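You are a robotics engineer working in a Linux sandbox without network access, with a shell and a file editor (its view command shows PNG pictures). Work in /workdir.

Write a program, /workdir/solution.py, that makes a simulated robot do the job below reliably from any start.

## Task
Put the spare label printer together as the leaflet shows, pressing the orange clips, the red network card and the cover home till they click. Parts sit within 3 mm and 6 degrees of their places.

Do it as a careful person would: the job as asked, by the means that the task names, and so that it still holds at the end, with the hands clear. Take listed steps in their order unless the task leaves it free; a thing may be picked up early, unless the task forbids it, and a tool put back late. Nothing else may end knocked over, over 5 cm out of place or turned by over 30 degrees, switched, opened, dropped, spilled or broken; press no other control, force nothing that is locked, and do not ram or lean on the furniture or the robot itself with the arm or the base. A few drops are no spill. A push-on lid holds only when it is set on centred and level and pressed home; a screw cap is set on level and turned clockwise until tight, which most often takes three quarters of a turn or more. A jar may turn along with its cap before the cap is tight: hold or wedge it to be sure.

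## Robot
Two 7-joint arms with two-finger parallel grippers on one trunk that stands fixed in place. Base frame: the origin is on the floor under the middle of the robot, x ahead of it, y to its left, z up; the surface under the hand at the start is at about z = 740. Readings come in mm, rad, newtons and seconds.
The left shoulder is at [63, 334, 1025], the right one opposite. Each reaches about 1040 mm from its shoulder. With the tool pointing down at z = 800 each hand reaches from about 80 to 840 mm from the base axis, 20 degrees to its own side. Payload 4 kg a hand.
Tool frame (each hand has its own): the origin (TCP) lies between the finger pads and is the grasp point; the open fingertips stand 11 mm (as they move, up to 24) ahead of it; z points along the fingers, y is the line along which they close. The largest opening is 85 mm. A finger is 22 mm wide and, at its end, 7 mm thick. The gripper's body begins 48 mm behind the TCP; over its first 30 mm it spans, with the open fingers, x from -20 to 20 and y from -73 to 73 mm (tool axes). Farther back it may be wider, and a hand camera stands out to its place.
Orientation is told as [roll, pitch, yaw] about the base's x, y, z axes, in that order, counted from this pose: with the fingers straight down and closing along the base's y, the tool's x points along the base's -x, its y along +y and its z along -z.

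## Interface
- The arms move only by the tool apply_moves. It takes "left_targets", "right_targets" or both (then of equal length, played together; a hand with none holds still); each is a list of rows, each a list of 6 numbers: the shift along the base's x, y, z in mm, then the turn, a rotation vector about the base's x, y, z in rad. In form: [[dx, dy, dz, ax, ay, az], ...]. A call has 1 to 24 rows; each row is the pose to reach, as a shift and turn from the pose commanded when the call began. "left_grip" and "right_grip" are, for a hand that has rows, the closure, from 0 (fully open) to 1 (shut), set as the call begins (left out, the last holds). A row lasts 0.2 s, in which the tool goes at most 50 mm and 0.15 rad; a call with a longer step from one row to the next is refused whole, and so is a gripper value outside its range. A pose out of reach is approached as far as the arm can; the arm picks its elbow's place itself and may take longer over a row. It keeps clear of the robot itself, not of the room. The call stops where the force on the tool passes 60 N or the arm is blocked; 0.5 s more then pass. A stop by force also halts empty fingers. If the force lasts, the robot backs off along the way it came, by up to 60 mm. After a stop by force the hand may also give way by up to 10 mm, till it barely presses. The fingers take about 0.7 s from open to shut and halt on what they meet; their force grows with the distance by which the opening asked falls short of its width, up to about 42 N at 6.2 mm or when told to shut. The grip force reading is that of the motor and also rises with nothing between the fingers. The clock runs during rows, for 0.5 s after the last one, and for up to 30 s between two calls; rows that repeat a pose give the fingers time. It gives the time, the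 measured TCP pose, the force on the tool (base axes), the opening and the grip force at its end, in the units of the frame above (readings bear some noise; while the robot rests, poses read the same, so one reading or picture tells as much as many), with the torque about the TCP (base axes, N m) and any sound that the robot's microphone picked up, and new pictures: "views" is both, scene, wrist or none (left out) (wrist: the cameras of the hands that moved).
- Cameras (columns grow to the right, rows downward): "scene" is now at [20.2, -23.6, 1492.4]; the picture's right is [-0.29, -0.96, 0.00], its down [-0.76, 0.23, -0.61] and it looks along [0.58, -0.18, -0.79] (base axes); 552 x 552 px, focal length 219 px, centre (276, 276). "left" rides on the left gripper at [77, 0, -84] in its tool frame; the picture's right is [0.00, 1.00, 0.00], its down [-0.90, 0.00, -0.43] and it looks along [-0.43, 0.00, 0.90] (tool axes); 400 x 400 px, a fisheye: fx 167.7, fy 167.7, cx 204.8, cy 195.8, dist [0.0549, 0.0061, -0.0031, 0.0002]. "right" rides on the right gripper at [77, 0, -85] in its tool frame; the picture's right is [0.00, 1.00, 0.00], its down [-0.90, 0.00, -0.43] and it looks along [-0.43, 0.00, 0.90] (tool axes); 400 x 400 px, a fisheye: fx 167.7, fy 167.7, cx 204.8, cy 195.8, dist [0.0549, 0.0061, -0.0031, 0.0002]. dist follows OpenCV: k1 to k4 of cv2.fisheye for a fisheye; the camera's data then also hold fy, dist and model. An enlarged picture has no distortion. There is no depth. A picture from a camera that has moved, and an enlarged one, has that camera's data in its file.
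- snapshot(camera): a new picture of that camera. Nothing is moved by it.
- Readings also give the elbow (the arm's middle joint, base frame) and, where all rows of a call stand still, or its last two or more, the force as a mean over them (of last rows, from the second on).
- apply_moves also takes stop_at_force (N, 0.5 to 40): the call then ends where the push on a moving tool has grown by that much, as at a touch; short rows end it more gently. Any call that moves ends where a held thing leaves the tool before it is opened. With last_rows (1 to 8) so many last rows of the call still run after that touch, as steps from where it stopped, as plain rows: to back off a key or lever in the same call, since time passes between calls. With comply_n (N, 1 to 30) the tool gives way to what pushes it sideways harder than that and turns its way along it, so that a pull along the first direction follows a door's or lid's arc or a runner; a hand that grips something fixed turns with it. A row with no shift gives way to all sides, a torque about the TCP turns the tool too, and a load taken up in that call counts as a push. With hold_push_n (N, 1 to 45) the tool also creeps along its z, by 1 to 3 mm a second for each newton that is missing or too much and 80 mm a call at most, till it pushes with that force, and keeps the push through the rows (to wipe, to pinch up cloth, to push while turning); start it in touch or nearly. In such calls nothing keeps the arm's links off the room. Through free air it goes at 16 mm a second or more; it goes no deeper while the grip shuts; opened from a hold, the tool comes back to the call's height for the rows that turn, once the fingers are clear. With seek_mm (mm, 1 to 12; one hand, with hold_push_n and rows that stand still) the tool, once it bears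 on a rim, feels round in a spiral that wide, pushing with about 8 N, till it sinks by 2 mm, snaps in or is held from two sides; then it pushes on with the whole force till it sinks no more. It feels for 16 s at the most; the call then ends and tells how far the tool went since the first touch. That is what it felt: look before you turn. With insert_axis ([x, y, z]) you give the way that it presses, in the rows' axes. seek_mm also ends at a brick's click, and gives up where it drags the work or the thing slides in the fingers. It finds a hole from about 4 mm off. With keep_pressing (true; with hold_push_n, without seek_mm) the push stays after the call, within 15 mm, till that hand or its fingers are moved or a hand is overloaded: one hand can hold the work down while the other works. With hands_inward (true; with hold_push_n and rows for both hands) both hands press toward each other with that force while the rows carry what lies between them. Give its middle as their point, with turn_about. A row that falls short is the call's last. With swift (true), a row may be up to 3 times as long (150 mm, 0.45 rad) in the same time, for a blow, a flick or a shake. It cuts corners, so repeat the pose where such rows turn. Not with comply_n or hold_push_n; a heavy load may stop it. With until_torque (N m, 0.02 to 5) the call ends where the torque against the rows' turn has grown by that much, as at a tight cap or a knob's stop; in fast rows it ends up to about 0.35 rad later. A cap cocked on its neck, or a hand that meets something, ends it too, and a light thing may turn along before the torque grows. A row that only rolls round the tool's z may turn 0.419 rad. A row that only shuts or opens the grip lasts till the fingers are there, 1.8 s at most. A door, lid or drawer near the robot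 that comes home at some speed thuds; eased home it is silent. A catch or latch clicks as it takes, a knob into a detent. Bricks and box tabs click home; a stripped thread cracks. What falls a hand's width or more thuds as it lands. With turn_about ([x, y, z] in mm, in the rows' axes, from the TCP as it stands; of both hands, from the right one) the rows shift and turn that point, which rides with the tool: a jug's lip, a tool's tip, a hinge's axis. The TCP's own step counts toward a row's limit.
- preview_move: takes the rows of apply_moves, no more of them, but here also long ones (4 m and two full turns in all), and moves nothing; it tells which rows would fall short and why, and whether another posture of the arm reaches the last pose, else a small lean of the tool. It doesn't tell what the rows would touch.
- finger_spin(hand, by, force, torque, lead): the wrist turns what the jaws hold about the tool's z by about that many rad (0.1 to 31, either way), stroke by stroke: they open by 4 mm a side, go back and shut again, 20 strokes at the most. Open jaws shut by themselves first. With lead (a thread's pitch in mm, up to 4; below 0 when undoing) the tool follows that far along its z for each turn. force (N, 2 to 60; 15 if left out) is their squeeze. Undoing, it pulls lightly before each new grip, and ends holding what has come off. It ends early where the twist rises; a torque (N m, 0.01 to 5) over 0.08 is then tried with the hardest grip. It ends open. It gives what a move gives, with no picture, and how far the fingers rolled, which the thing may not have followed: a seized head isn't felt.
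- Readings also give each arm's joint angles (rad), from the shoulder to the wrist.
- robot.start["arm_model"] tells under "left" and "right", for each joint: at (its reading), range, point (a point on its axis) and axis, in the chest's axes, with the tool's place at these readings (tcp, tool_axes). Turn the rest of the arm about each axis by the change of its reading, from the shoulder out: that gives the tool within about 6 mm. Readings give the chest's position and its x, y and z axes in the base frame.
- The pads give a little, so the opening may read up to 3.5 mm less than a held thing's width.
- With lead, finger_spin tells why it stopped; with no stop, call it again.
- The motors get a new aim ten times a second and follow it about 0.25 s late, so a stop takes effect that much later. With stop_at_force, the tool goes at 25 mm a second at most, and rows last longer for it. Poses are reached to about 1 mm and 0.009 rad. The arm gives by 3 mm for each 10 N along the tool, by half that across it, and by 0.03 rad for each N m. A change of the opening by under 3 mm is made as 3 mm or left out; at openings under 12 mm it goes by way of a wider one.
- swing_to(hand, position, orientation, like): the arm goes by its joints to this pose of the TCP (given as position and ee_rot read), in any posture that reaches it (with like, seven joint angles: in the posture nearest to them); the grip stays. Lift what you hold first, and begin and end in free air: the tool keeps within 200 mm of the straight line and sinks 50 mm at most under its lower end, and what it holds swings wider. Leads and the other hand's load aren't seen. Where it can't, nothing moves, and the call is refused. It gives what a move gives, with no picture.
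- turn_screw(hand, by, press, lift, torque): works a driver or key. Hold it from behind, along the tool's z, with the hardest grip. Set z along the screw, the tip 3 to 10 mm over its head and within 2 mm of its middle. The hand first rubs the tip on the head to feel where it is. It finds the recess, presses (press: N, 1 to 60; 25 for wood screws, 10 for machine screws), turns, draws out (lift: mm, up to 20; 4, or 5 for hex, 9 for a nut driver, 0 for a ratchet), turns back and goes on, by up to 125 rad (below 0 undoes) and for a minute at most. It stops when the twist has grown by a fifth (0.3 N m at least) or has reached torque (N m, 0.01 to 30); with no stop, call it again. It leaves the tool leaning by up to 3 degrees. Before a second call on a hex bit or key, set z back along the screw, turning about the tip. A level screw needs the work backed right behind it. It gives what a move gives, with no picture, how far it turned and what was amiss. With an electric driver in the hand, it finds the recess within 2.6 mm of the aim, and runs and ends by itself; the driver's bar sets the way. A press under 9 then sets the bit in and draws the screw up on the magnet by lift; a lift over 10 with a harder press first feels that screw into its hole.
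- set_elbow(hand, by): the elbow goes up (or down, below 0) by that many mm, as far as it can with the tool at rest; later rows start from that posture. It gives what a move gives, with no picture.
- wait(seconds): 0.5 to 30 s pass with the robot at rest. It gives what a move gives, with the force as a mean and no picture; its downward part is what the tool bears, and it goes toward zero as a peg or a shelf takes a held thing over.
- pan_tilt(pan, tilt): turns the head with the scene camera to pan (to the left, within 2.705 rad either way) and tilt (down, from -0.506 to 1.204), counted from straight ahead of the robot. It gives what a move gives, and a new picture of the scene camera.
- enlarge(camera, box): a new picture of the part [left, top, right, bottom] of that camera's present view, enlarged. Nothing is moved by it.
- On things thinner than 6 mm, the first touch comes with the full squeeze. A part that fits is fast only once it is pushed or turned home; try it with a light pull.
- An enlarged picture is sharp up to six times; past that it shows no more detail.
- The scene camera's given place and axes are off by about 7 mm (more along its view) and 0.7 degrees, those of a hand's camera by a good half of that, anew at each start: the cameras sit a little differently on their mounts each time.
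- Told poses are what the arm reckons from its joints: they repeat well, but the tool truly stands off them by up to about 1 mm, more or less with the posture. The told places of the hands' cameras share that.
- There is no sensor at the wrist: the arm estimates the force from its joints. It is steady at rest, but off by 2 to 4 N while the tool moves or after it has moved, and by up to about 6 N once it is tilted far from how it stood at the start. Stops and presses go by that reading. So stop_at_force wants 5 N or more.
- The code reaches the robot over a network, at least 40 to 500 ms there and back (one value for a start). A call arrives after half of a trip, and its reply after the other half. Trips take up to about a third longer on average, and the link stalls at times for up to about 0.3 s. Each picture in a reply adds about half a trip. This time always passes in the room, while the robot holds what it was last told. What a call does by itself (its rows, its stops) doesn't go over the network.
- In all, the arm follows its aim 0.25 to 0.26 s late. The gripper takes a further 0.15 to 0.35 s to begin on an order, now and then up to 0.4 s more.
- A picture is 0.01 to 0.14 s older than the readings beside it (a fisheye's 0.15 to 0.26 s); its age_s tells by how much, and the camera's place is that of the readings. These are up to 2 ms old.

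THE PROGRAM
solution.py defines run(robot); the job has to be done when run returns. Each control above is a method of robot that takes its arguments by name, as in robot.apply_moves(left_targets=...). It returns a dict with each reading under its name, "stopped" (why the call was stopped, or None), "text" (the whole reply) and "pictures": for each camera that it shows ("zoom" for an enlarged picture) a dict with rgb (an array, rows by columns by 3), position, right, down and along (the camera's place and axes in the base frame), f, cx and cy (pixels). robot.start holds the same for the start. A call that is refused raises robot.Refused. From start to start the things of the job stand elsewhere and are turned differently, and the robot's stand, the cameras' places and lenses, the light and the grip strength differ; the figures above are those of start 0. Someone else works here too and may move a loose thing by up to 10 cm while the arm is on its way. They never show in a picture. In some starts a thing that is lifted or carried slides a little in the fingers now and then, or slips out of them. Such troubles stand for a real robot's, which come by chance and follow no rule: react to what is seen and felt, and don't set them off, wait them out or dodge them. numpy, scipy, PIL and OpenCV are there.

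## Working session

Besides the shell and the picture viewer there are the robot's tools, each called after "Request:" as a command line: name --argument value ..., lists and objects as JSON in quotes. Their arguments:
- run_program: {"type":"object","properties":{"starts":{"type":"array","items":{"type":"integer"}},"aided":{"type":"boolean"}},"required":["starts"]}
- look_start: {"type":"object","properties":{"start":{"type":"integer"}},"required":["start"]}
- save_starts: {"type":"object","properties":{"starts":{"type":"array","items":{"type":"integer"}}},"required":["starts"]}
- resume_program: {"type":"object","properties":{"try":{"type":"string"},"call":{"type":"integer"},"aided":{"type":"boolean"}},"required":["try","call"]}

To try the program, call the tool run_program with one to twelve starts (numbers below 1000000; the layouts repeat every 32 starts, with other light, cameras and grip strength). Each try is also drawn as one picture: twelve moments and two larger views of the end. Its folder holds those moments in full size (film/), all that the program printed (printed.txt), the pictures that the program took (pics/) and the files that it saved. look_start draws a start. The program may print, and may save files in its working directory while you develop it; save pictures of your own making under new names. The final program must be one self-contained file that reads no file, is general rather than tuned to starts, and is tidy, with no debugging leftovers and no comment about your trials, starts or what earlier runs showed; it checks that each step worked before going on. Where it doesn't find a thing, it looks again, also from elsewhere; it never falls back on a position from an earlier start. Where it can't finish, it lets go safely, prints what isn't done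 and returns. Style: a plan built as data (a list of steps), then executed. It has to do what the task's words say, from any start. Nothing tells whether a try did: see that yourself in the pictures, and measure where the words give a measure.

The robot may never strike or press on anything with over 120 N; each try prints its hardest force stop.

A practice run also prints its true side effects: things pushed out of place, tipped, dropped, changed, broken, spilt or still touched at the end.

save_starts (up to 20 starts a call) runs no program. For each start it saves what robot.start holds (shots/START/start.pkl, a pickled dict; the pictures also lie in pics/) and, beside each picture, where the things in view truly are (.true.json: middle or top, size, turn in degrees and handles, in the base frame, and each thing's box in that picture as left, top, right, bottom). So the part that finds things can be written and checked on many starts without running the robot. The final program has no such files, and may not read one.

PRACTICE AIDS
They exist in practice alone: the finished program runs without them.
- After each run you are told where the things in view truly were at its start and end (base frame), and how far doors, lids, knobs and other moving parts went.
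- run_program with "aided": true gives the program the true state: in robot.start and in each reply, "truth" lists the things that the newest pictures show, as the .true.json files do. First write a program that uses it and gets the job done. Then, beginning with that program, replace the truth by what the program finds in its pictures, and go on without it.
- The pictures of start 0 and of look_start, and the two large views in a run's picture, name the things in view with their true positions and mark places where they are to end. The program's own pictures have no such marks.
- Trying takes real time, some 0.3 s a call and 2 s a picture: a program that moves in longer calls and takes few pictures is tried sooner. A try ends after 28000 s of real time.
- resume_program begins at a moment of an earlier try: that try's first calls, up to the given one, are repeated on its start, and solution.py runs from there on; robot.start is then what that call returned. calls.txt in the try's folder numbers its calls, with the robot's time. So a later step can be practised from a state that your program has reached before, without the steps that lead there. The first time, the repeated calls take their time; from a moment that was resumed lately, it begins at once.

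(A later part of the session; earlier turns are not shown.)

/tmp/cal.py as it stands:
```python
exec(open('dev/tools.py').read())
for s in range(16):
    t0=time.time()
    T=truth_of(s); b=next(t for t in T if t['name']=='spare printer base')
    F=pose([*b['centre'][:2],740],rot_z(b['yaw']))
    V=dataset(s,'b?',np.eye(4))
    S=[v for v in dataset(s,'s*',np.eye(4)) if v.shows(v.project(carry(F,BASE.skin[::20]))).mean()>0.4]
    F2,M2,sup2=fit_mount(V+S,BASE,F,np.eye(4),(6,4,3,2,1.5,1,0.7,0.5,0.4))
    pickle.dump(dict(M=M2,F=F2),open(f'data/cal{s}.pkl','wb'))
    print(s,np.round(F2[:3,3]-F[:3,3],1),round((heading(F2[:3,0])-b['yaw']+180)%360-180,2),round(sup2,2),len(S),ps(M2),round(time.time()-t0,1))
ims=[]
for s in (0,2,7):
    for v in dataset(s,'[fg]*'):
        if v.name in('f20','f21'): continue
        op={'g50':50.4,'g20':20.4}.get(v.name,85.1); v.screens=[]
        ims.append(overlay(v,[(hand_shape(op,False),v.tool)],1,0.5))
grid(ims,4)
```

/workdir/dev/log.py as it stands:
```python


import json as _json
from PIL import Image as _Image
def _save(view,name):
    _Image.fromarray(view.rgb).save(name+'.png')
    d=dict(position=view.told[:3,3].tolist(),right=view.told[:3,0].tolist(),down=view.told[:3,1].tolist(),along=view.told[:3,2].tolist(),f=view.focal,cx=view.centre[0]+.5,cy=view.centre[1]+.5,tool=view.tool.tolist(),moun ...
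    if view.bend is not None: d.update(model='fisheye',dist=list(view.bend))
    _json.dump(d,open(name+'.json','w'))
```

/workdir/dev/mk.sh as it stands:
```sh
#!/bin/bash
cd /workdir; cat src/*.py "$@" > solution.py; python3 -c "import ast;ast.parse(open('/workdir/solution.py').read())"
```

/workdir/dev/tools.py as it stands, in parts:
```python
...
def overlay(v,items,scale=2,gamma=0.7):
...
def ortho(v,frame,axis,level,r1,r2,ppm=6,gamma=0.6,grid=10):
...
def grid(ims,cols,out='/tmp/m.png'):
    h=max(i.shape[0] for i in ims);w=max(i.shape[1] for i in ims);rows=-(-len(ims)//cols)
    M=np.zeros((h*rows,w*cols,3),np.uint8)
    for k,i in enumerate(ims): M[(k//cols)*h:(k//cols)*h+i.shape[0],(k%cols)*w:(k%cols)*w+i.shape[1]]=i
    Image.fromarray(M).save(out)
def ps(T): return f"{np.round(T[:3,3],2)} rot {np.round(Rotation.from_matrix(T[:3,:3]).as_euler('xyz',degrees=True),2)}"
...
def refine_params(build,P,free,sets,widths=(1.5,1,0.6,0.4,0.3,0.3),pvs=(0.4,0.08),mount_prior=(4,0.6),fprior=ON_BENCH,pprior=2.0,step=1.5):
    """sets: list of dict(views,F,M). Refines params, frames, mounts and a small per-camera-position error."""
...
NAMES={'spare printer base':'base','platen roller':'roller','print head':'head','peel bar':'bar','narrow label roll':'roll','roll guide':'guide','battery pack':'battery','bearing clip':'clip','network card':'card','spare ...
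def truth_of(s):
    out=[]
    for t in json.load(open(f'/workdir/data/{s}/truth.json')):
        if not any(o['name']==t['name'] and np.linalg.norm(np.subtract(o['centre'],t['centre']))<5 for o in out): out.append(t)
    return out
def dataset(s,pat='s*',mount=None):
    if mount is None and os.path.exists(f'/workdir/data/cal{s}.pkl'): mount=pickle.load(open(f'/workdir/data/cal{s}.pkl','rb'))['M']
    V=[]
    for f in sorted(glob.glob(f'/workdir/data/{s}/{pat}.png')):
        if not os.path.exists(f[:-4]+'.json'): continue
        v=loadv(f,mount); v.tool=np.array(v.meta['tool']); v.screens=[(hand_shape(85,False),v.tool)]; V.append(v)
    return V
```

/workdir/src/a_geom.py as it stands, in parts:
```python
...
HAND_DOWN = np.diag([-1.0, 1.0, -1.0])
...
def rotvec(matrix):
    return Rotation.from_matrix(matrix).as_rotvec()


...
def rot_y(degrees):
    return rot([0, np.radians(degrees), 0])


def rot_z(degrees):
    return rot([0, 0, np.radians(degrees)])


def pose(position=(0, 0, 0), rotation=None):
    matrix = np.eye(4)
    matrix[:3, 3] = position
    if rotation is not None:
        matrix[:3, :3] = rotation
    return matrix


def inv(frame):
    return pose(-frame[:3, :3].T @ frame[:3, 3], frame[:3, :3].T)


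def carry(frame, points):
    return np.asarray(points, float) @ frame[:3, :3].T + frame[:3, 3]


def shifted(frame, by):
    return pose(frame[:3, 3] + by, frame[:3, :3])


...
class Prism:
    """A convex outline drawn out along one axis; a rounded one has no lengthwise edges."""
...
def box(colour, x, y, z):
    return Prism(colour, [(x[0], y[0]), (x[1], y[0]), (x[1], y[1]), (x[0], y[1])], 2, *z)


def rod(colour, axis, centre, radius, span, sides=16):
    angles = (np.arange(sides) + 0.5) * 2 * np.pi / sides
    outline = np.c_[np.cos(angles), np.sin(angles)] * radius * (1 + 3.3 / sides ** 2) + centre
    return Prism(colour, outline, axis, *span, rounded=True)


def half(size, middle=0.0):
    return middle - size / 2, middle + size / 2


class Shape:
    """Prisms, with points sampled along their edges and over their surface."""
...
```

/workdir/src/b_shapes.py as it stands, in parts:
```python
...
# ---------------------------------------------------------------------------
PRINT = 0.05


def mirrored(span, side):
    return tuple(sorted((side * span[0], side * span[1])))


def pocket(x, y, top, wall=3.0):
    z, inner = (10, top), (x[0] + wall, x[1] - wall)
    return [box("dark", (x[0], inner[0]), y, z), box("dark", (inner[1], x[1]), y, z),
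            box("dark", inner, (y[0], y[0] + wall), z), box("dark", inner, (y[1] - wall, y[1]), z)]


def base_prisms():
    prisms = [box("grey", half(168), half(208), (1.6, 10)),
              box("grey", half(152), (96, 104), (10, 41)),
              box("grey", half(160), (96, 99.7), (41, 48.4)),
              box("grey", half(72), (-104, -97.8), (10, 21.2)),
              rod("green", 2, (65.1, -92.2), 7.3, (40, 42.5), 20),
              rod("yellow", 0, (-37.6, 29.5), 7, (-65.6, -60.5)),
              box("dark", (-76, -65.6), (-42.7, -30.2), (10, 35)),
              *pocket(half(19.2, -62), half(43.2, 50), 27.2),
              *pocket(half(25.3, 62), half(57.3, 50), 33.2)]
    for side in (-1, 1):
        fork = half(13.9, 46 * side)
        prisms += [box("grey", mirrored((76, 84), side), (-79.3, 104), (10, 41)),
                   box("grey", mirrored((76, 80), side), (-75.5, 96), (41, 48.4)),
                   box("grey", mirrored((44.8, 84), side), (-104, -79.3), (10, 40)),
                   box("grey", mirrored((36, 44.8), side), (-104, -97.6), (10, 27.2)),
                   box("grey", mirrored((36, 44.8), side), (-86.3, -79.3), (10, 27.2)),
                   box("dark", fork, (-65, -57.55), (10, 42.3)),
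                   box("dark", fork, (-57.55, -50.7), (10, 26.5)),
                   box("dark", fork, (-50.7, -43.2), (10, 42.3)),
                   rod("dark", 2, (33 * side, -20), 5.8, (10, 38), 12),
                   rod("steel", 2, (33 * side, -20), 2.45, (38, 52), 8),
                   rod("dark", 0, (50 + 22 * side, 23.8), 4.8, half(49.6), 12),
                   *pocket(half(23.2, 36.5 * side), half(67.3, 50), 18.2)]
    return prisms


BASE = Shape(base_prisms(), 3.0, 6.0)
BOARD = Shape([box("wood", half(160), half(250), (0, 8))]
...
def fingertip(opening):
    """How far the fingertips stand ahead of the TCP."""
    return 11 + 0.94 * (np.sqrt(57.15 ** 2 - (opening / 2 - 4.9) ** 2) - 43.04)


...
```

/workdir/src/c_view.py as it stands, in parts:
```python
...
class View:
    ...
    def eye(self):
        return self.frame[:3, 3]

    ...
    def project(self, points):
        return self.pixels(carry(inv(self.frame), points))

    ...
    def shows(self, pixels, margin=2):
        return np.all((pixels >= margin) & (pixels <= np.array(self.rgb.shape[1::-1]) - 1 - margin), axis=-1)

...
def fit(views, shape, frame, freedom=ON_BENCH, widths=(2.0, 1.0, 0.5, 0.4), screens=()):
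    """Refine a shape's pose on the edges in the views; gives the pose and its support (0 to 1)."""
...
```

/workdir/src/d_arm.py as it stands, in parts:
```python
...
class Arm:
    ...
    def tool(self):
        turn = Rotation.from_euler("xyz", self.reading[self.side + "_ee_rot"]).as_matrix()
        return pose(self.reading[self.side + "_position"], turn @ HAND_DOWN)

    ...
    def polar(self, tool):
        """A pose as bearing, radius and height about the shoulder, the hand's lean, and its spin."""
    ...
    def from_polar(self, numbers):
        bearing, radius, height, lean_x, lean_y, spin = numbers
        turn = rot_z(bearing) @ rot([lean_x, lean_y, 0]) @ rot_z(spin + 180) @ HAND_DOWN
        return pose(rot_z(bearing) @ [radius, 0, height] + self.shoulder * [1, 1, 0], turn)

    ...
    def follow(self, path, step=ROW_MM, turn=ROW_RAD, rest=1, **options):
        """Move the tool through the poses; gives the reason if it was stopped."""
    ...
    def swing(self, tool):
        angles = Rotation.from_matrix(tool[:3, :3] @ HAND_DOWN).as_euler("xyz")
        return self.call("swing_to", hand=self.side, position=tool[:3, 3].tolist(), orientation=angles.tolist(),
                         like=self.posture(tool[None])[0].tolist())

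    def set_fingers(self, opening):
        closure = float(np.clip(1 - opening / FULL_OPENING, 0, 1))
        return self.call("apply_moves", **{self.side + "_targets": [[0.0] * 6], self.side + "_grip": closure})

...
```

View /tmp/m.png

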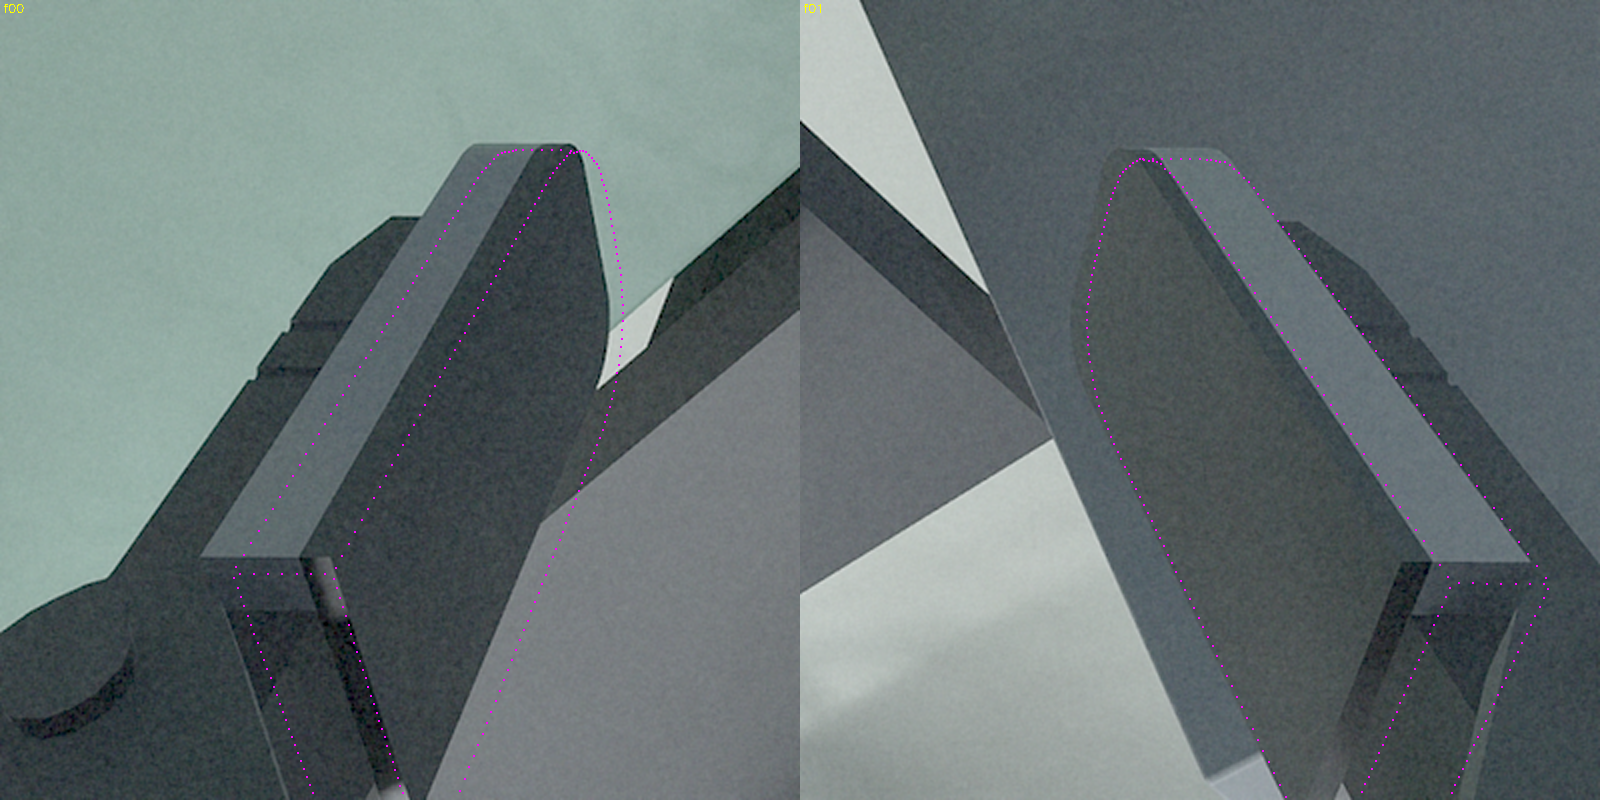

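```bash
cd /workdir && cat > /tmp/pad.py <<'EOF'
exec(open('dev/tools.py').read())
import io,contextlib
def build(P):
    out=[]
    w,r,tip=P['w'],P['r'],P['tip']
    arc=[(w-r+r*np.cos(a),tip-r+r*np.sin(a)) for a in np.radians([0,22.5,45,67.5,90])]
    outline=arc+[(-x,z) for x,z in arc[::-1]]
    for side in(-1,1):
      for col,sp in(('rubber',(0,P['t0'])),('pad',(P['t0'],P['t']))):
        y=mirrored((P['inner']+sp[0],P['inner']+sp[1]),side)
        out+=[box(col,(-w,w),y,(P['back'],tip-r)),Prism(col,outline,1,*y,rounded=True)]
    return out
res={}
for pat,op in(('f*',85.1),('g50',50.4),('g20',20.4)):
    sets=[]
    for s in range(16):
        V=dataset(s,pat)
        for v in V:
            v.told=inv(v.tool)@v.told; v.screens=[]
        M=res.get(s,V[0].mount)
        sets.append(dict(views=V,F=np.eye(4),M=M,M0=M,fprior=np.full(6,1e-3)))
    P=dict(w=11,r=4,tip=fingertip(op),back=fingertip(op)-37.5,inner=op/2,t=7.5,t0=1.8)
    if pat!='f*': P.update(w=Pf['w'],r=Pf['r'],t=Pf['t'],t0=Pf['t0'])
    buf=io.StringIO()
    with contextlib.redirect_stdout(buf):
        P=refine_params(build,P,['tip','back'],sets,widths=(1.5,1,0.6),pvs=(0.01,0.002),mount_prior=(1.5,0.03) if pat=='f*' else (0.01,0.001),step=0.7)
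        P=refine_params(build,P,['tip','back','inner']+(['r','t','t0'] if pat=='f*' else []),sets,widths=(0.5,0.4,0.25,0.2),pvs=(0.01,0.002),mount_prior=(1.5,0.03) if pat=='f*' else (0.01,0.001),step=0.7)
    print(pat,fingertip(op),[l for l in buf.getvalue().split('\n') if 'rms' not in l][-3:])
    if pat=='f*':
        Pf=P
        for k,s in enumerate(sets): res[k]=s['M']
        D=np.array([np.r_[(inv(s['M0'])@s['M'])[:3,3],np.degrees(rotvec((inv(s['M0'])@s['M'])[:3,:3]))] for s in sets]); print(D.round(2)[:,:3].T); print(D.mean(0).round(2),D.std(0).round(2))
        S=Shape(build(P),0.7,50)
        grid([overlay(v,[(S,np.eye(4))],2,0.5) for v in sets[2]['views'][:2]],2)
EOF
python3 /tmp/pad.py
```

```text
f* 10.958027670494001 ['0.2 support 0.485', 'tip=14.08(+-0.4), back=-23.56(+-0.4), inner=42.99, r=4.86, t=6.68, t0=1.61', '']
[[-0.67 -0.79 -0.25 -1.17  0.54 -0.5  -0.13  0.3   0.76 -0.63  0.55 -0.31
  -0.84 -0.69 -0.42 -0.06]
 [ 0.11 -0.34  1.16 -0.29 -0.45  0.    1.06  0.4  -0.82  1.29  0.76  0.65
  -0.29  0.64 -0.78  0.53]
 [ 0.05 -0.21  0.75  0.01 -0.34 -0.67 -0.39 -1.06 -0.39  1.51  0.38  1.17
  -1.01  0.32 -0.64  0.54]]
[-0.27  0.23  0.   -0.   -0.   -0.02] [0.54 0.66 0.72 0.   0.01 0.03]
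g50 20.760156988937695 ['0.2 support 0.32', 'tip=24.36, back=-13.16, inner=25.50', '']
g20 24.031889780703647 ['0.2 support 0.339', 'tip=26.64, back=-10.18, inner=10.17', '']
```

View /tmp/m.png

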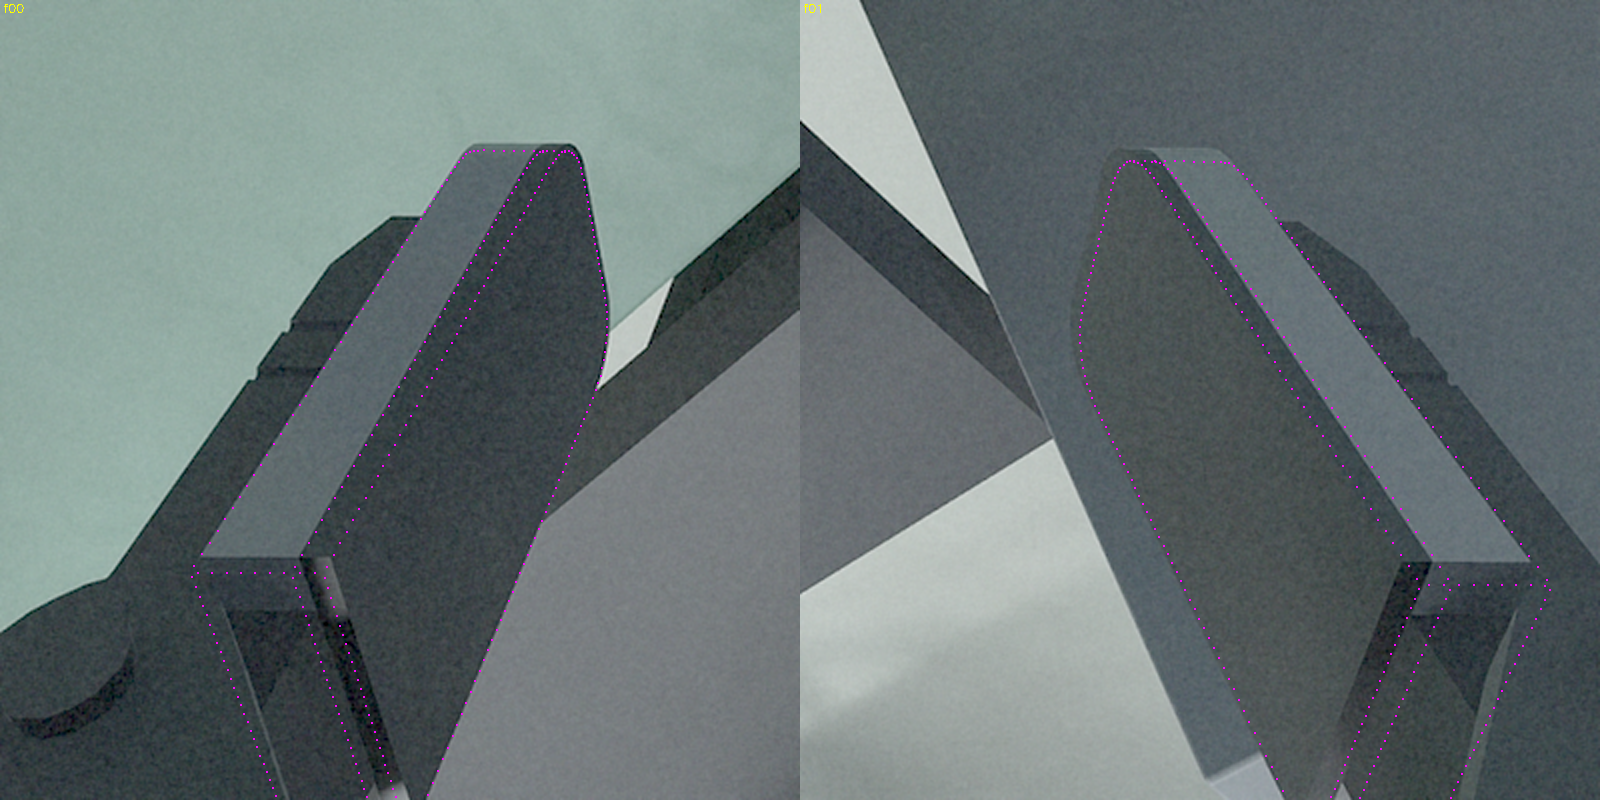

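```bash
cd /workdir && cat > dev/e8.py <<'EOF'
def run(robot):
    L,R=Arm(robot,'left'),Arm(robot,'right')
    import pickle
    L.swing(L.from_polar([10,380,1050,0,0,0]))
    t=robot.start['truth']; t=t['things'] if isinstance(t,dict) else t
    b=next(x for x in t if x['name']=='spare printer base'); c=np.array(b['centre']); 
    B=pose([c[0],c[1],740],rot_z(b['yaw']))
    R.swing(R.from_polar((0,315,1000,0,0,0)))
    def touch(name,p,opening,z0,spin=0):
        q=R.polar(pose([p[0],p[1],900],HAND_DOWN)); q[5]=spin; T=R.from_polar(q)
        R.follow(R.arc(R.tool,T)); R.set_fingers(opening); tip=fingertip(R.opening)
        T=pose([p[0],p[1],z0+tip+6],T[:3,:3]); R.follow([T],rest=2); f0=R.force
        s=R.follow([shifted(T,[0,0,-12])],step=0.7,stop_at_force=6)
        z=R.tool[2,3]; f=R.force-f0
        print(name,R.opening,round(tip,1),s,round(z,2),round(z-tip-740,2),f.round(1))
        if name=='table0': print(R.reading['text'],list(R.reading))
        R.follow([pose([p[0],p[1],900],T[:3,:3])])
    touch('table0',(300,-330),0,740)
    touch('table1',(300,-330),85,740)
    touch('table2',(300,-330),40,740)
    touch('table3',(470,-480),0,740)
    touch('floor',carry(B,[0,-10,0]),0,750,90+b['yaw']+90)
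    touch('corner40',carry(B,[-64,-92,0]),0,780)
EOF
dev/mk.sh dev/log.py dev/e8.py
```

```text
(no output)
```

Request:
run_program --starts '[2,7]' --aided true

```text
start 2: the program ran to its end; ended at 86 s after 32 calls; force stops 0; side effects: none; picture: runs/014_start2/film.png
truly, at the start (base frame, mm): spare printer base middle [602.0, -287.0, 767.0], turned -91.0 degrees; platen roller middle [516.0, -99.0, 757.0], turned 1.0 degrees; print head middle [414.0, -326.0, 751.0], turned 7.0 degrees; peel bar middle [430.0, -48.0, 754.0], turned 29.0 degrees; narrow label roll middle [691.0, -99.0, 777.0], turned 1.0 degrees; roll guide middle [376.0, 52.0, 767.0], turned -48.0 degrees; roll guide middle [819.0, -12.0, 767.0], turned -174.0 degrees; battery pack middle [756.0, -446.0, 768.0], turned 106.0 degrees; bearing clip middle [749.0, -286.0, 748.0], turned 157.0 degrees; bearing clip middle [576.0, -412.0, 748.0], turned 72.0 degrees; network card middle [726.0, 59.0, 746.0], turned 106.0 degrees; spare printer cover middle [612.0, -648.0, 771.0], turned -146.0 degrees; thumb nut middle [515.0, 178.0, 748.0], turned 90.0 degrees; thumb nut middle [573.0, 178.0, 748.0], turned 90.0 degrees; thumb nut middle [515.0, 238.0, 748.0], turned 90.0 degrees; parts board middle [617.0, -100.0, 746.0], turned -89.0 degrees
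truly, at the end (base frame, mm): spare printer base middle [602.0, -287.0, 767.0], turned -91.0 degrees; platen roller middle [516.0, -99.0, 757.0], turned 1.0 degrees; print head middle [414.0, -326.0, 751.0], turned 7.0 degrees; peel bar middle [430.0, -48.0, 754.0], turned 29.0 degrees; narrow label roll middle [691.0, -99.0, 777.0], turned 1.0 degrees; roll guide middle [376.0, 52.0, 767.0], turned -48.0 degrees; roll guide middle [819.0, -12.0, 767.0], turned -174.0 degrees; battery pack middle [756.0, -446.0, 768.0], turned 106.0 degrees; bearing clip middle [749.0, -286.0, 748.0], turned 157.0 degrees; bearing clip middle [576.0, -412.0, 748.0], turned 72.0 degrees; network card middle [726.0, 59.0, 746.0], turned 106.0 degrees; spare printer cover middle [612.0, -648.0, 771.0], turned -146.0 degrees; parts board middle [617.0, -100.0, 746.0], turned -89.0 degrees; thumb nut middle [515.0, 238.0, 748.0], turned 90.0 degrees; guide rail middle [640.0, 355.0, 756.0], turned 0.0 degrees; thumb nut middle [573.0, 238.0, 748.0], turned 90.0 degrees
as the tool got 764.2 0.13 [-1.5  1.2 -1. ]
t: 25.6
left_position: [434.0, 396.0, 1050.1]
left_ee_rot: [0.002, -0.002, -2.964]
left_wrist_force: [-0.5, -0.9, -0.2]
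left_moment: [0.04, -0.11, 0.06]
left_opening: 85.2
left_grasp_force: 0.1
left_joint angles: [-0.136, 0.18, 0.052, 1.644, -0.012, 1.318, 0.014]
left_elbow: [134.2, 346.1, 1439.1]
right_position: [299.3, -330.3, 764.2]
right_ee_rot: [-0.002, 0.0, -3.14]
right_wrist_force: [-1.2, 3.5, -0.5]
right_moment: [-0.5, -0.06, -0.05]
right_opening: 0.0
right_grasp_force: 23.7
right_joint angles: [-0.012, 0.534, -0.003, 2.527, 0.0, 0.079, 0.01]
right_elbow: [273.8, -337.9, 1387.1]
right joints allow a turn about the tool's z of: [4.014, -4.538]
chest position: [-0.1, -0.0, 1024.9]
chest axes: [[1.0, 0.0, 0.0], [0.0, 1.0, 0.0], [0.0, 0.0, 1.0]]
head pan, tilt: [-0.457, 0.953]
stopped in row 13 (right hand): the force on the tool changed by as much as was asked; the commanded pose now lies on the row's line, as far along as the tool got ['stopped', 'text', 't', 'left_position', 'left_ee_rot', 'left_wrist_force', 'left_moment', 'left_opening', 'left_grasp_force', 'left_joint angles', 'left_elbow', 'right_position', 'right_ee_rot', 'right_wrist_force', 'right_moment', 'right_opening', 'right_grasp_force', 'right_joint angles', 'right_elbow', "right joints allow a turn about the tool's z of", 'chest position', 'chest axes', 'head pan, tilt', 'stopped in row 13 (right hand)', 'truth', 'pictures']
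table1 85.2 10.9 stopped in row 13 (right hand): the force on the tool changed by as much as was asked; the commanded pose now lies on the row's line, as far along as the tool got 751.1 0.18 [-0.2  0.   2.6]
table2 40.3 22.3 stopped in row 13 (right hand): the force on the tool changed by as much as was asked; the commanded pose now lies on the row's line, as far along as the tool got 762.6 0.28 [ 0.1  0.1 -0.9]
table3 0.0 24.1 stopped in row 13 (right hand): the force on the tool changed by as much as was asked; the commanded pose now lies on the row's line, as far along as the tool got 764.6 0.53 [-1.6  1.3  2.1]
floor 0.0 24.1 stopped in row 11 (right hand): the force on the tool changed by as much as was asked; the commanded pose now lies on the row's line, as far along as the tool got 776.7 12.63 [0.2 0.4 1.3]
corner40 0.0 24.1 stopped in row 9 (right hand): the force on the tool changed by as much as was asked; the commanded pose now lies on the row's line, as far along as the tool got 808.1 44.03 [-0.2  1.8  2.2]

start 7: the program ran to its end; ended at 82 s after 32 calls; force stops 0; side effects: none; picture: runs/014_start7/film.png
truly, at the start (base frame, mm): spare printer base middle [627.0, -354.0, 767.0], turned -89.0 degrees; platen roller middle [536.0, -47.0, 757.0], turned -5.0 degrees; print head middle [370.0, -327.0, 751.0], turned 9.0 degrees; peel bar middle [664.0, 86.0, 754.0], turned -49.0 degrees; narrow label roll middle [711.0, -65.0, 777.0], turned -5.0 degrees; roll guide middle [313.0, -15.0, 767.0], turned 120.0 degrees; roll guide middle [478.0, 92.0, 767.0], turned 154.0 degrees; battery pack middle [420.0, -546.0, 768.0], turned -8.0 degrees; bearing clip middle [427.0, -193.0, 748.0], turned 159.0 degrees; bearing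 clip middle [465.0, -431.0, 748.0], turned 159.0 degrees; network card middle [827.0, 70.0, 746.0], turned 118.0 degrees; spare printer cover middle [659.0, -675.0, 771.0], turned -161.0 degrees; thumb nut middle [515.0, 178.0, 748.0], turned 90.0 degrees; thumb nut middle [573.0, 178.0, 748.0], turned 90.0 degrees; thumb nut middle [515.0, 238.0, 748.0], turned 90.0 degrees; parts board middle [636.0, -59.0, 746.0], turned -95.0 degrees
truly, at the end (base frame, mm): spare printer base middle [627.0, -354.0, 767.0], turned -89.0 degrees; platen roller middle [536.0, -47.0, 757.0], turned -5.0 degrees; print head middle [370.0, -327.0, 751.0], turned 9.0 degrees; peel bar middle [664.0, 86.0, 754.0], turned -49.0 degrees; narrow label roll middle [711.0, -65.0, 777.0], turned -5.0 degrees; roll guide middle [313.0, -15.0, 767.0], turned 120.0 degrees; roll guide middle [478.0, 92.0, 767.0], turned 154.0 degrees; battery pack middle [420.0, -546.0, 768.0], turned -8.0 degrees; bearing clip middle [427.0, -193.0, 748.0], turned 159.0 degrees; bearing clip middle [465.0, -431.0, 748.0], turned 159.0 degrees; network card middle [827.0, 70.0, 746.0], turned 118.0 degrees; spare printer cover middle [659.0, -675.0, 771.0], turned -161.0 degrees; parts board middle [636.0, -59.0, 746.0], turned -95.0 degrees; thumb nut middle [515.0, 238.0, 748.0], turned 90.0 degrees; guide rail middle [640.0, 355.0, 756.0], turned 0.0 degrees; thumb nut middle [573.0, 238.0, 748.0], turned 90.0 degrees
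ong as the tool got 763.8 -0.27 [-1.7 -0.1  2.7]
t: 25.1
left_position: [434.6, 396.3, 1050.2]
left_ee_rot: [-0.002, 0.0, -2.967]
left_wrist_force: [-1.7, 0.9, -0.3]
left_moment: [-0.08, -0.27, 0.12]
left_opening: 85.2
left_grasp_force: 0.1
left_joint angles: [-0.127, 0.18, 0.059, 1.644, -0.009, 1.318, 0.014]
left_elbow: [135.0, 345.1, 1438.8]
right_position: [300.5, -329.8, 763.8]
right_ee_rot: [-0.004, 0.0, 3.14]
right_wrist_force: [-0.5, 0.9, 0.4]
right_moment: [-0.03, 0.05, 0.14]
right_opening: 0.0
right_grasp_force: 27.2
right_joint angles: [-0.014, 0.536, -0.007, 2.524, 0.01, 0.082, -0.005]
right_elbow: [274.9, -338.1, 1386.9]
right joints allow a turn about the tool's z of: [4.189, -4.538]
chest position: [0.0, 0.2, 1024.7]
chest axes: [[1.0, 0.0, 0.0], [0.0, 1.0, 0.0], [0.0, 0.0, 1.0]]
head pan, tilt: [-0.344, 0.983]
stopped in row 13 (right hand): the force on the tool changed by as much as was asked; the commanded pose now lies on the row's line, as far along as the tool got ['stopped', 'text', 't', 'left_position', 'left_ee_rot', 'left_wrist_force', 'left_moment', 'left_opening', 'left_grasp_force', 'left_joint angles', 'left_elbow', 'right_position', 'right_ee_rot', 'right_wrist_force', 'right_moment', 'right_opening', 'right_grasp_force', 'right_joint angles', 'right_elbow', "right joints allow a turn about the tool's z of", 'chest position', 'chest axes', 'head pan, tilt', 'stopped in row 13 (right hand)', 'truth', 'pictures']
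table1 85.2 10.9 stopped in row 13 (right hand): the force on the tool changed by as much as was asked; the commanded pose now lies on the row's line, as far along as the tool got 751.0 0.08 [1.2 0.8 2. ]
table2 40.5 22.3 stopped in row 13 (right hand): the force on the tool changed by as much as was asked; the commanded pose now lies on the row's line, as far along as the tool got 762.3 0.01 [-1.5  3.2  1.2]
table3 0.0 24.1 stopped in row 15 (right hand): the force on the tool changed by as much as was asked; the commanded pose now lies on the row's line, as far along as the tool got 763.8 -0.27 [2.5 0.1 2.4]
floor 0.0 24.1 stopped in row 11 (right hand): the force on the tool changed by as much as was asked; the commanded pose now lies on the row's line, as far along as the tool got 775.8 11.73 [-0.4 -1.8  2.3]
corner40 0.0 24.1 stopped in row 11 (right hand): the force on the tool changed by as much as was asked; the commanded pose now lies on the row's line, as far along as the tool got 807.2 43.13 [-0.2 -0.7  0.4]
```

```bash
cd /workdir && python3 - <<'EOF'
s=open('src/b_shapes.py').read()
a=s.index('def pocket'); b=s.index('BASE = Shape')
s=s[:a]+'''def pocket(x, y, top, wall=3.0):
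    z, inner = (FLOOR, top), (x[0] + wall, x[1] - wall)
    return [box("dark", (x[0], inner[0]), y, z), box("dark", (inner[1], x[1]), y, z),
            box("dark", inner, (y[0], y[0] + wall), z), box("dark", inner, (y[1] - wall, y[1]), z)]


def base_prisms():
    prisms = [box("grey", half(168), half(208), (3.6, FLOOR)),
              box("grey", half(152), (96, 104), (FLOOR, 43)),
              box("grey", half(160), (96, 99.7), (43, 50.4)),
              box("grey", half(72), (-104, -97.8), (FLOOR, 23.2)),
              rod("green", 2, (65.1, -92.2), 7.3, (42, 44.5), 20),
              rod("yellow", 0, (-37.6, 31.5), 7, (-65.6, -60.5)),
              box("dark", (-76, -65.6), (-42.7, -30.2), (FLOOR, 37)),
              *pocket(half(19.2, -62), half(43.2, 50), 29.2),
              *pocket(half(25.3, 62), half(57.3, 50), 35.2)]
    for side in (-1, 1):
        fork = half(13.9, 46 * side)
        prisms += [box("grey", mirrored((76, 84), side), (-79.3, 104), (FLOOR, 43)),
                   box("grey", mirrored((76, 80), side), (-75.5, 96), (43, 50.4)),
                   box("grey", mirrored((44.8, 84), side), (-104, -79.3), (FLOOR, 42)),
                   box("grey", mirrored((36, 44.8), side), (-104, -97.6), (FLOOR, 29.2)),
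                   box("grey", mirrored((36, 44.8), side), (-86.3, -79.3), (FLOOR, 29.2)),
                   box("dark", fork, (-65, -57.55), (FLOOR, 44.3)),
                   box("dark", fork, (-57.55, -50.7), (FLOOR, 28.5)),
                   box("dark", fork, (-50.7, -43.2), (FLOOR, 44.3)),
                   rod("dark", 2, (33 * side, -20), 5.8, (FLOOR, 40), 12),
                   rod("steel", 2, (33 * side, -20), 2.45, (40, 54), 8),
                   rod("dark", 0, (50 + 22 * side, 25.8), 4.8, half(49.6), 12),
                   *pocket(half(23.2, 36.5 * side), half(67.3, 50), 20.2)]
    return prisms


'''+s[b:]
s=s.replace('PRINT = 0.05\n','PRINT = 0.05\nFLOOR = 12.0\n')
open('src/b_shapes.py','w').write(s)
s=open('/tmp/cal.py').read(); open('/tmp/cal.py','w').write(s[:s.index('ims=[]')].replace("    print(s,","    if 0: print(s,"))
EOF
python3 /tmp/cal.py; python3 /tmp/pad.py
```

```text
f* 10.958027670494001 ['0.2 support 0.494', 'tip=12.10(+-0.4), back=-25.44(+-0.4), inner=42.80, r=4.84, t=6.62, t0=1.57', '']
[[-0.67 -0.86 -0.04 -1.21  0.41 -0.51 -0.11  0.25  0.74 -1.47 -0.36 -0.3
  -0.85 -0.68 -0.41 -0.07]
 [ 0.27 -0.3   1.8  -0.17  0.45  0.14  1.17  0.55 -0.69  0.69  0.1   0.79
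  -0.16  0.73 -0.64  0.58]
 [ 0.44  0.26  0.14  0.46  0.54 -0.14  0.11 -0.56  0.05  0.42 -0.72  1.68
  -0.47  0.75 -0.11  0.94]]
[-0.38  0.33  0.24 -0.    0.   -0.01] [0.56 0.63 0.58 0.   0.01 0.03]
g50 20.760156988937695 ['0.2 support 0.327', 'tip=22.31, back=-15.14, inner=25.52', '']
g20 24.031889780703647 ['0.2 support 0.325', 'tip=24.61, back=-12.19, inner=10.33', '']
```

View /tmp/m.png

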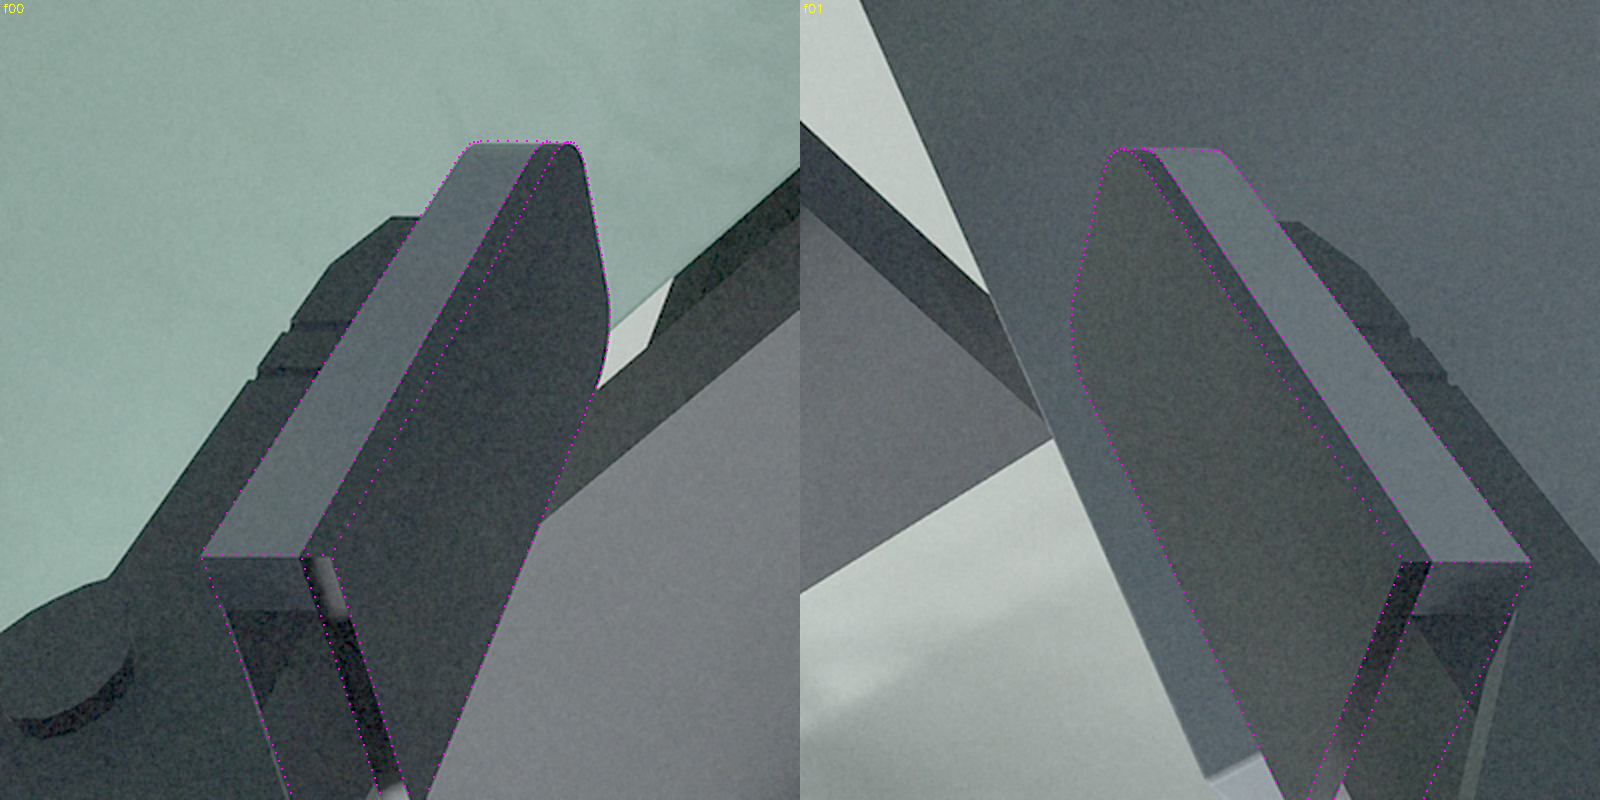

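```bash
cd /workdir && cat >> dev/tools.py <<'EOF'
def true_pose(t):
    n=NAMES.get(t['name'],t['name']); c=np.array(t['centre'],float); y=t['yaw']
    sh=globals()[n.upper()]
    if n in('roller','roll'): R=rot_z(y-90)
    elif n=='card': R=rot_z(y)@rot_y(-90)
    else: R=rot_z(y)
    p=c-R@sh.middle
    if n in('base','board','leaflet','cover','bar','guide','battery','clip'): p[2]=t['foot_top_z'][0]
    return sh,pose(p,R)
def seeing(V,sh,F,share=0.6):
    return [v for v in V if v.shows(v.project(carry(F,sh.skin[::max(1,len(sh.skin)//100)]))).mean()>share]
EOF
cat > /tmp/b.py <<'EOF'
exec(open('dev/tools.py').read())
s=2
T=truth_of(s); V=dataset(s)
t=next(t for t in T if 'board' in t['name']); print(t)
sh,F=true_pose(t); W=seeing(V,sh,F,0.25); F,sup=fit(W,sh,F); print(ps(F),sup,[v.name for v in W])
ims=[]
for r2 in((-125,-75),(40,110)):
    p=carry(F,[0,np.mean(r2),12]); W=sorted([v for v in V if v.shows(v.project(p),50)],key=lambda v:np.linalg.norm(v.eye-p))
    for v in W[:3]: ims.append(ortho(v,F,2,12,(-80,80) ,(np.mean(r2)-40,np.mean(r2)+40),ppm=4,gamma=0.7))
t=next(t for t in T if 'leaf' in t['name']); sh,L=true_pose(t); print(t)
grid(ims,2)
EOF
python3 /tmp/b.py
```

```text
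{'name': 'parts board', 'centre': [617.0, -100.0, 746.0], 'size': [160.0, 250.0, 12.0], 'yaw': -89.0, 'tilt': 0, 'foot_top_z': [740.0, 752.0]}
[ 618.41 -101.95  740.  ] rot [  0.    -0.   -89.44] 0.4843258820990634 ['s010', 's031', 's041', 's050', 's051', 's060', 's070', 's100', 's110', 's121', 's131']
{'name': 'leaflet', 'centre': [919.0, -320.0, 873.0], 'size': [420.0, 193.0, 265.0], 'yaw': -90.0, 'tilt': 0, 'foot_top_z': [740.0, 1005.0]}
```

View /tmp/m.png

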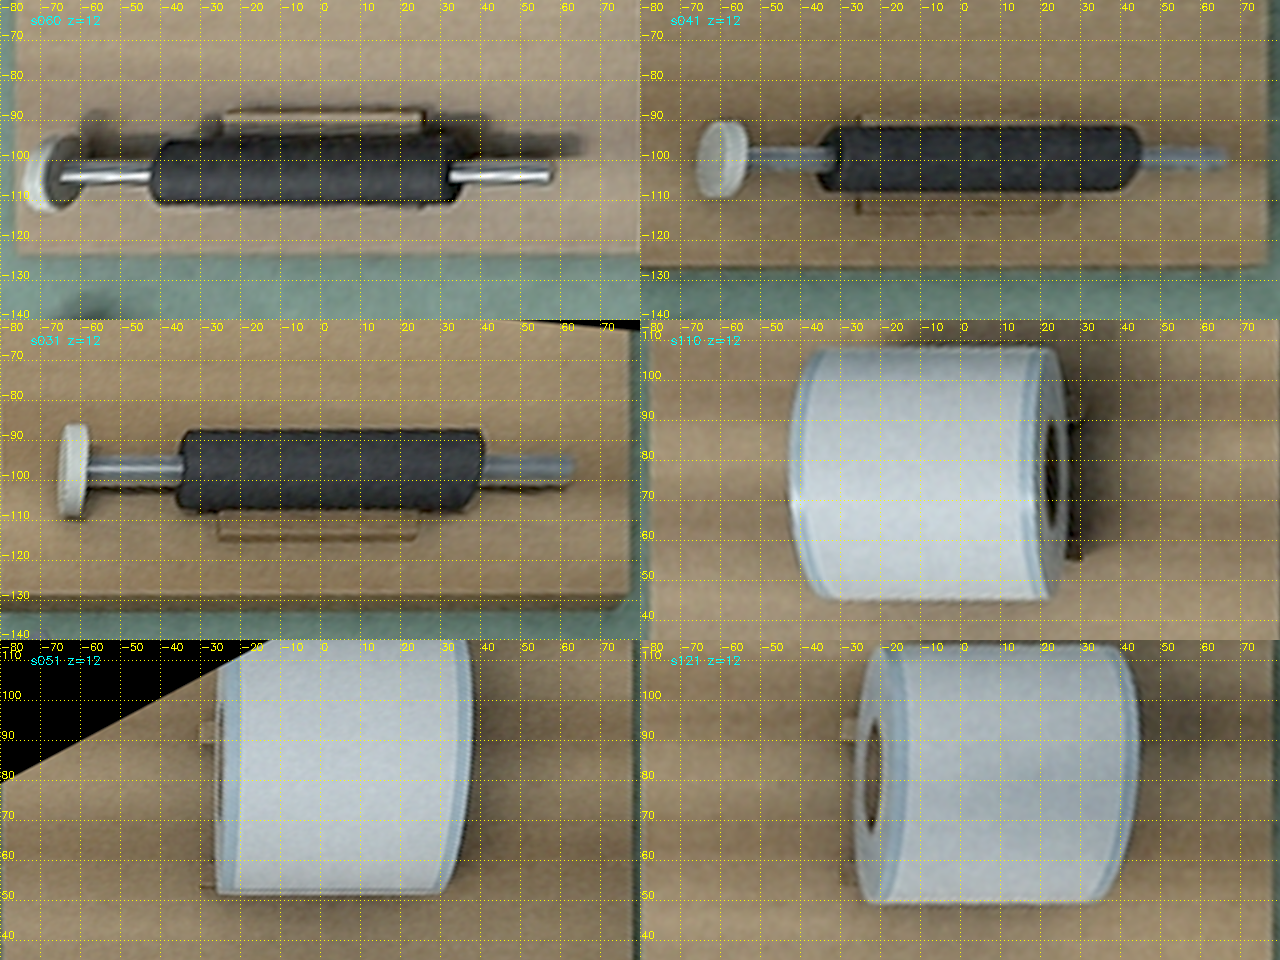

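```bash
cd /workdir && cat > /tmp/b.py <<'EOF'
exec(open('dev/tools.py').read())
s=2
T=truth_of(s); V=dataset(s)
t=next(t for t in T if 'leaf' in t['name']); sh,L=true_pose(t)
W=[v for v in V if v.name in('s100','s101','s110','s111','s121','s091','s090','s131')]
ims=[overlay(v,[(sh,L)],1,0.8) for v in W]
for v,im in zip(W,ims):
    for p in v.project(carry(L,sh.edge_points)): cv2.circle(im,tuple(map(int,np.clip(p,-9,999))),1,(255,0,255),-1)
grid(ims,4)
EOF
python3 /tmp/b.py; ls runs/00*/ | head -60 | tr '\n' ' '
```

```text
runs/002_start1/: pics  runs/003_start1/: base.png calls.txt film film.png leaf.png leaf_a.png leaf_b.png pics printed.txt r2.png rz.png rz2.png solution.py  runs/004_start1/: calls.txt f0.json f0.png film film.png pics printed.txt solution.py z00.json z00.png z01.json z01.png z02.json z02.png z03.json z03.png z04.json z04.png z05.json z05.png z06.json z06.png z07.json z07.png z08.json z08.png z09.json z09.png z10.json z10.png z11.json z11.png z12.json z12.png z13.json z13.png z14.json z14.png z15.json z15.png  
```

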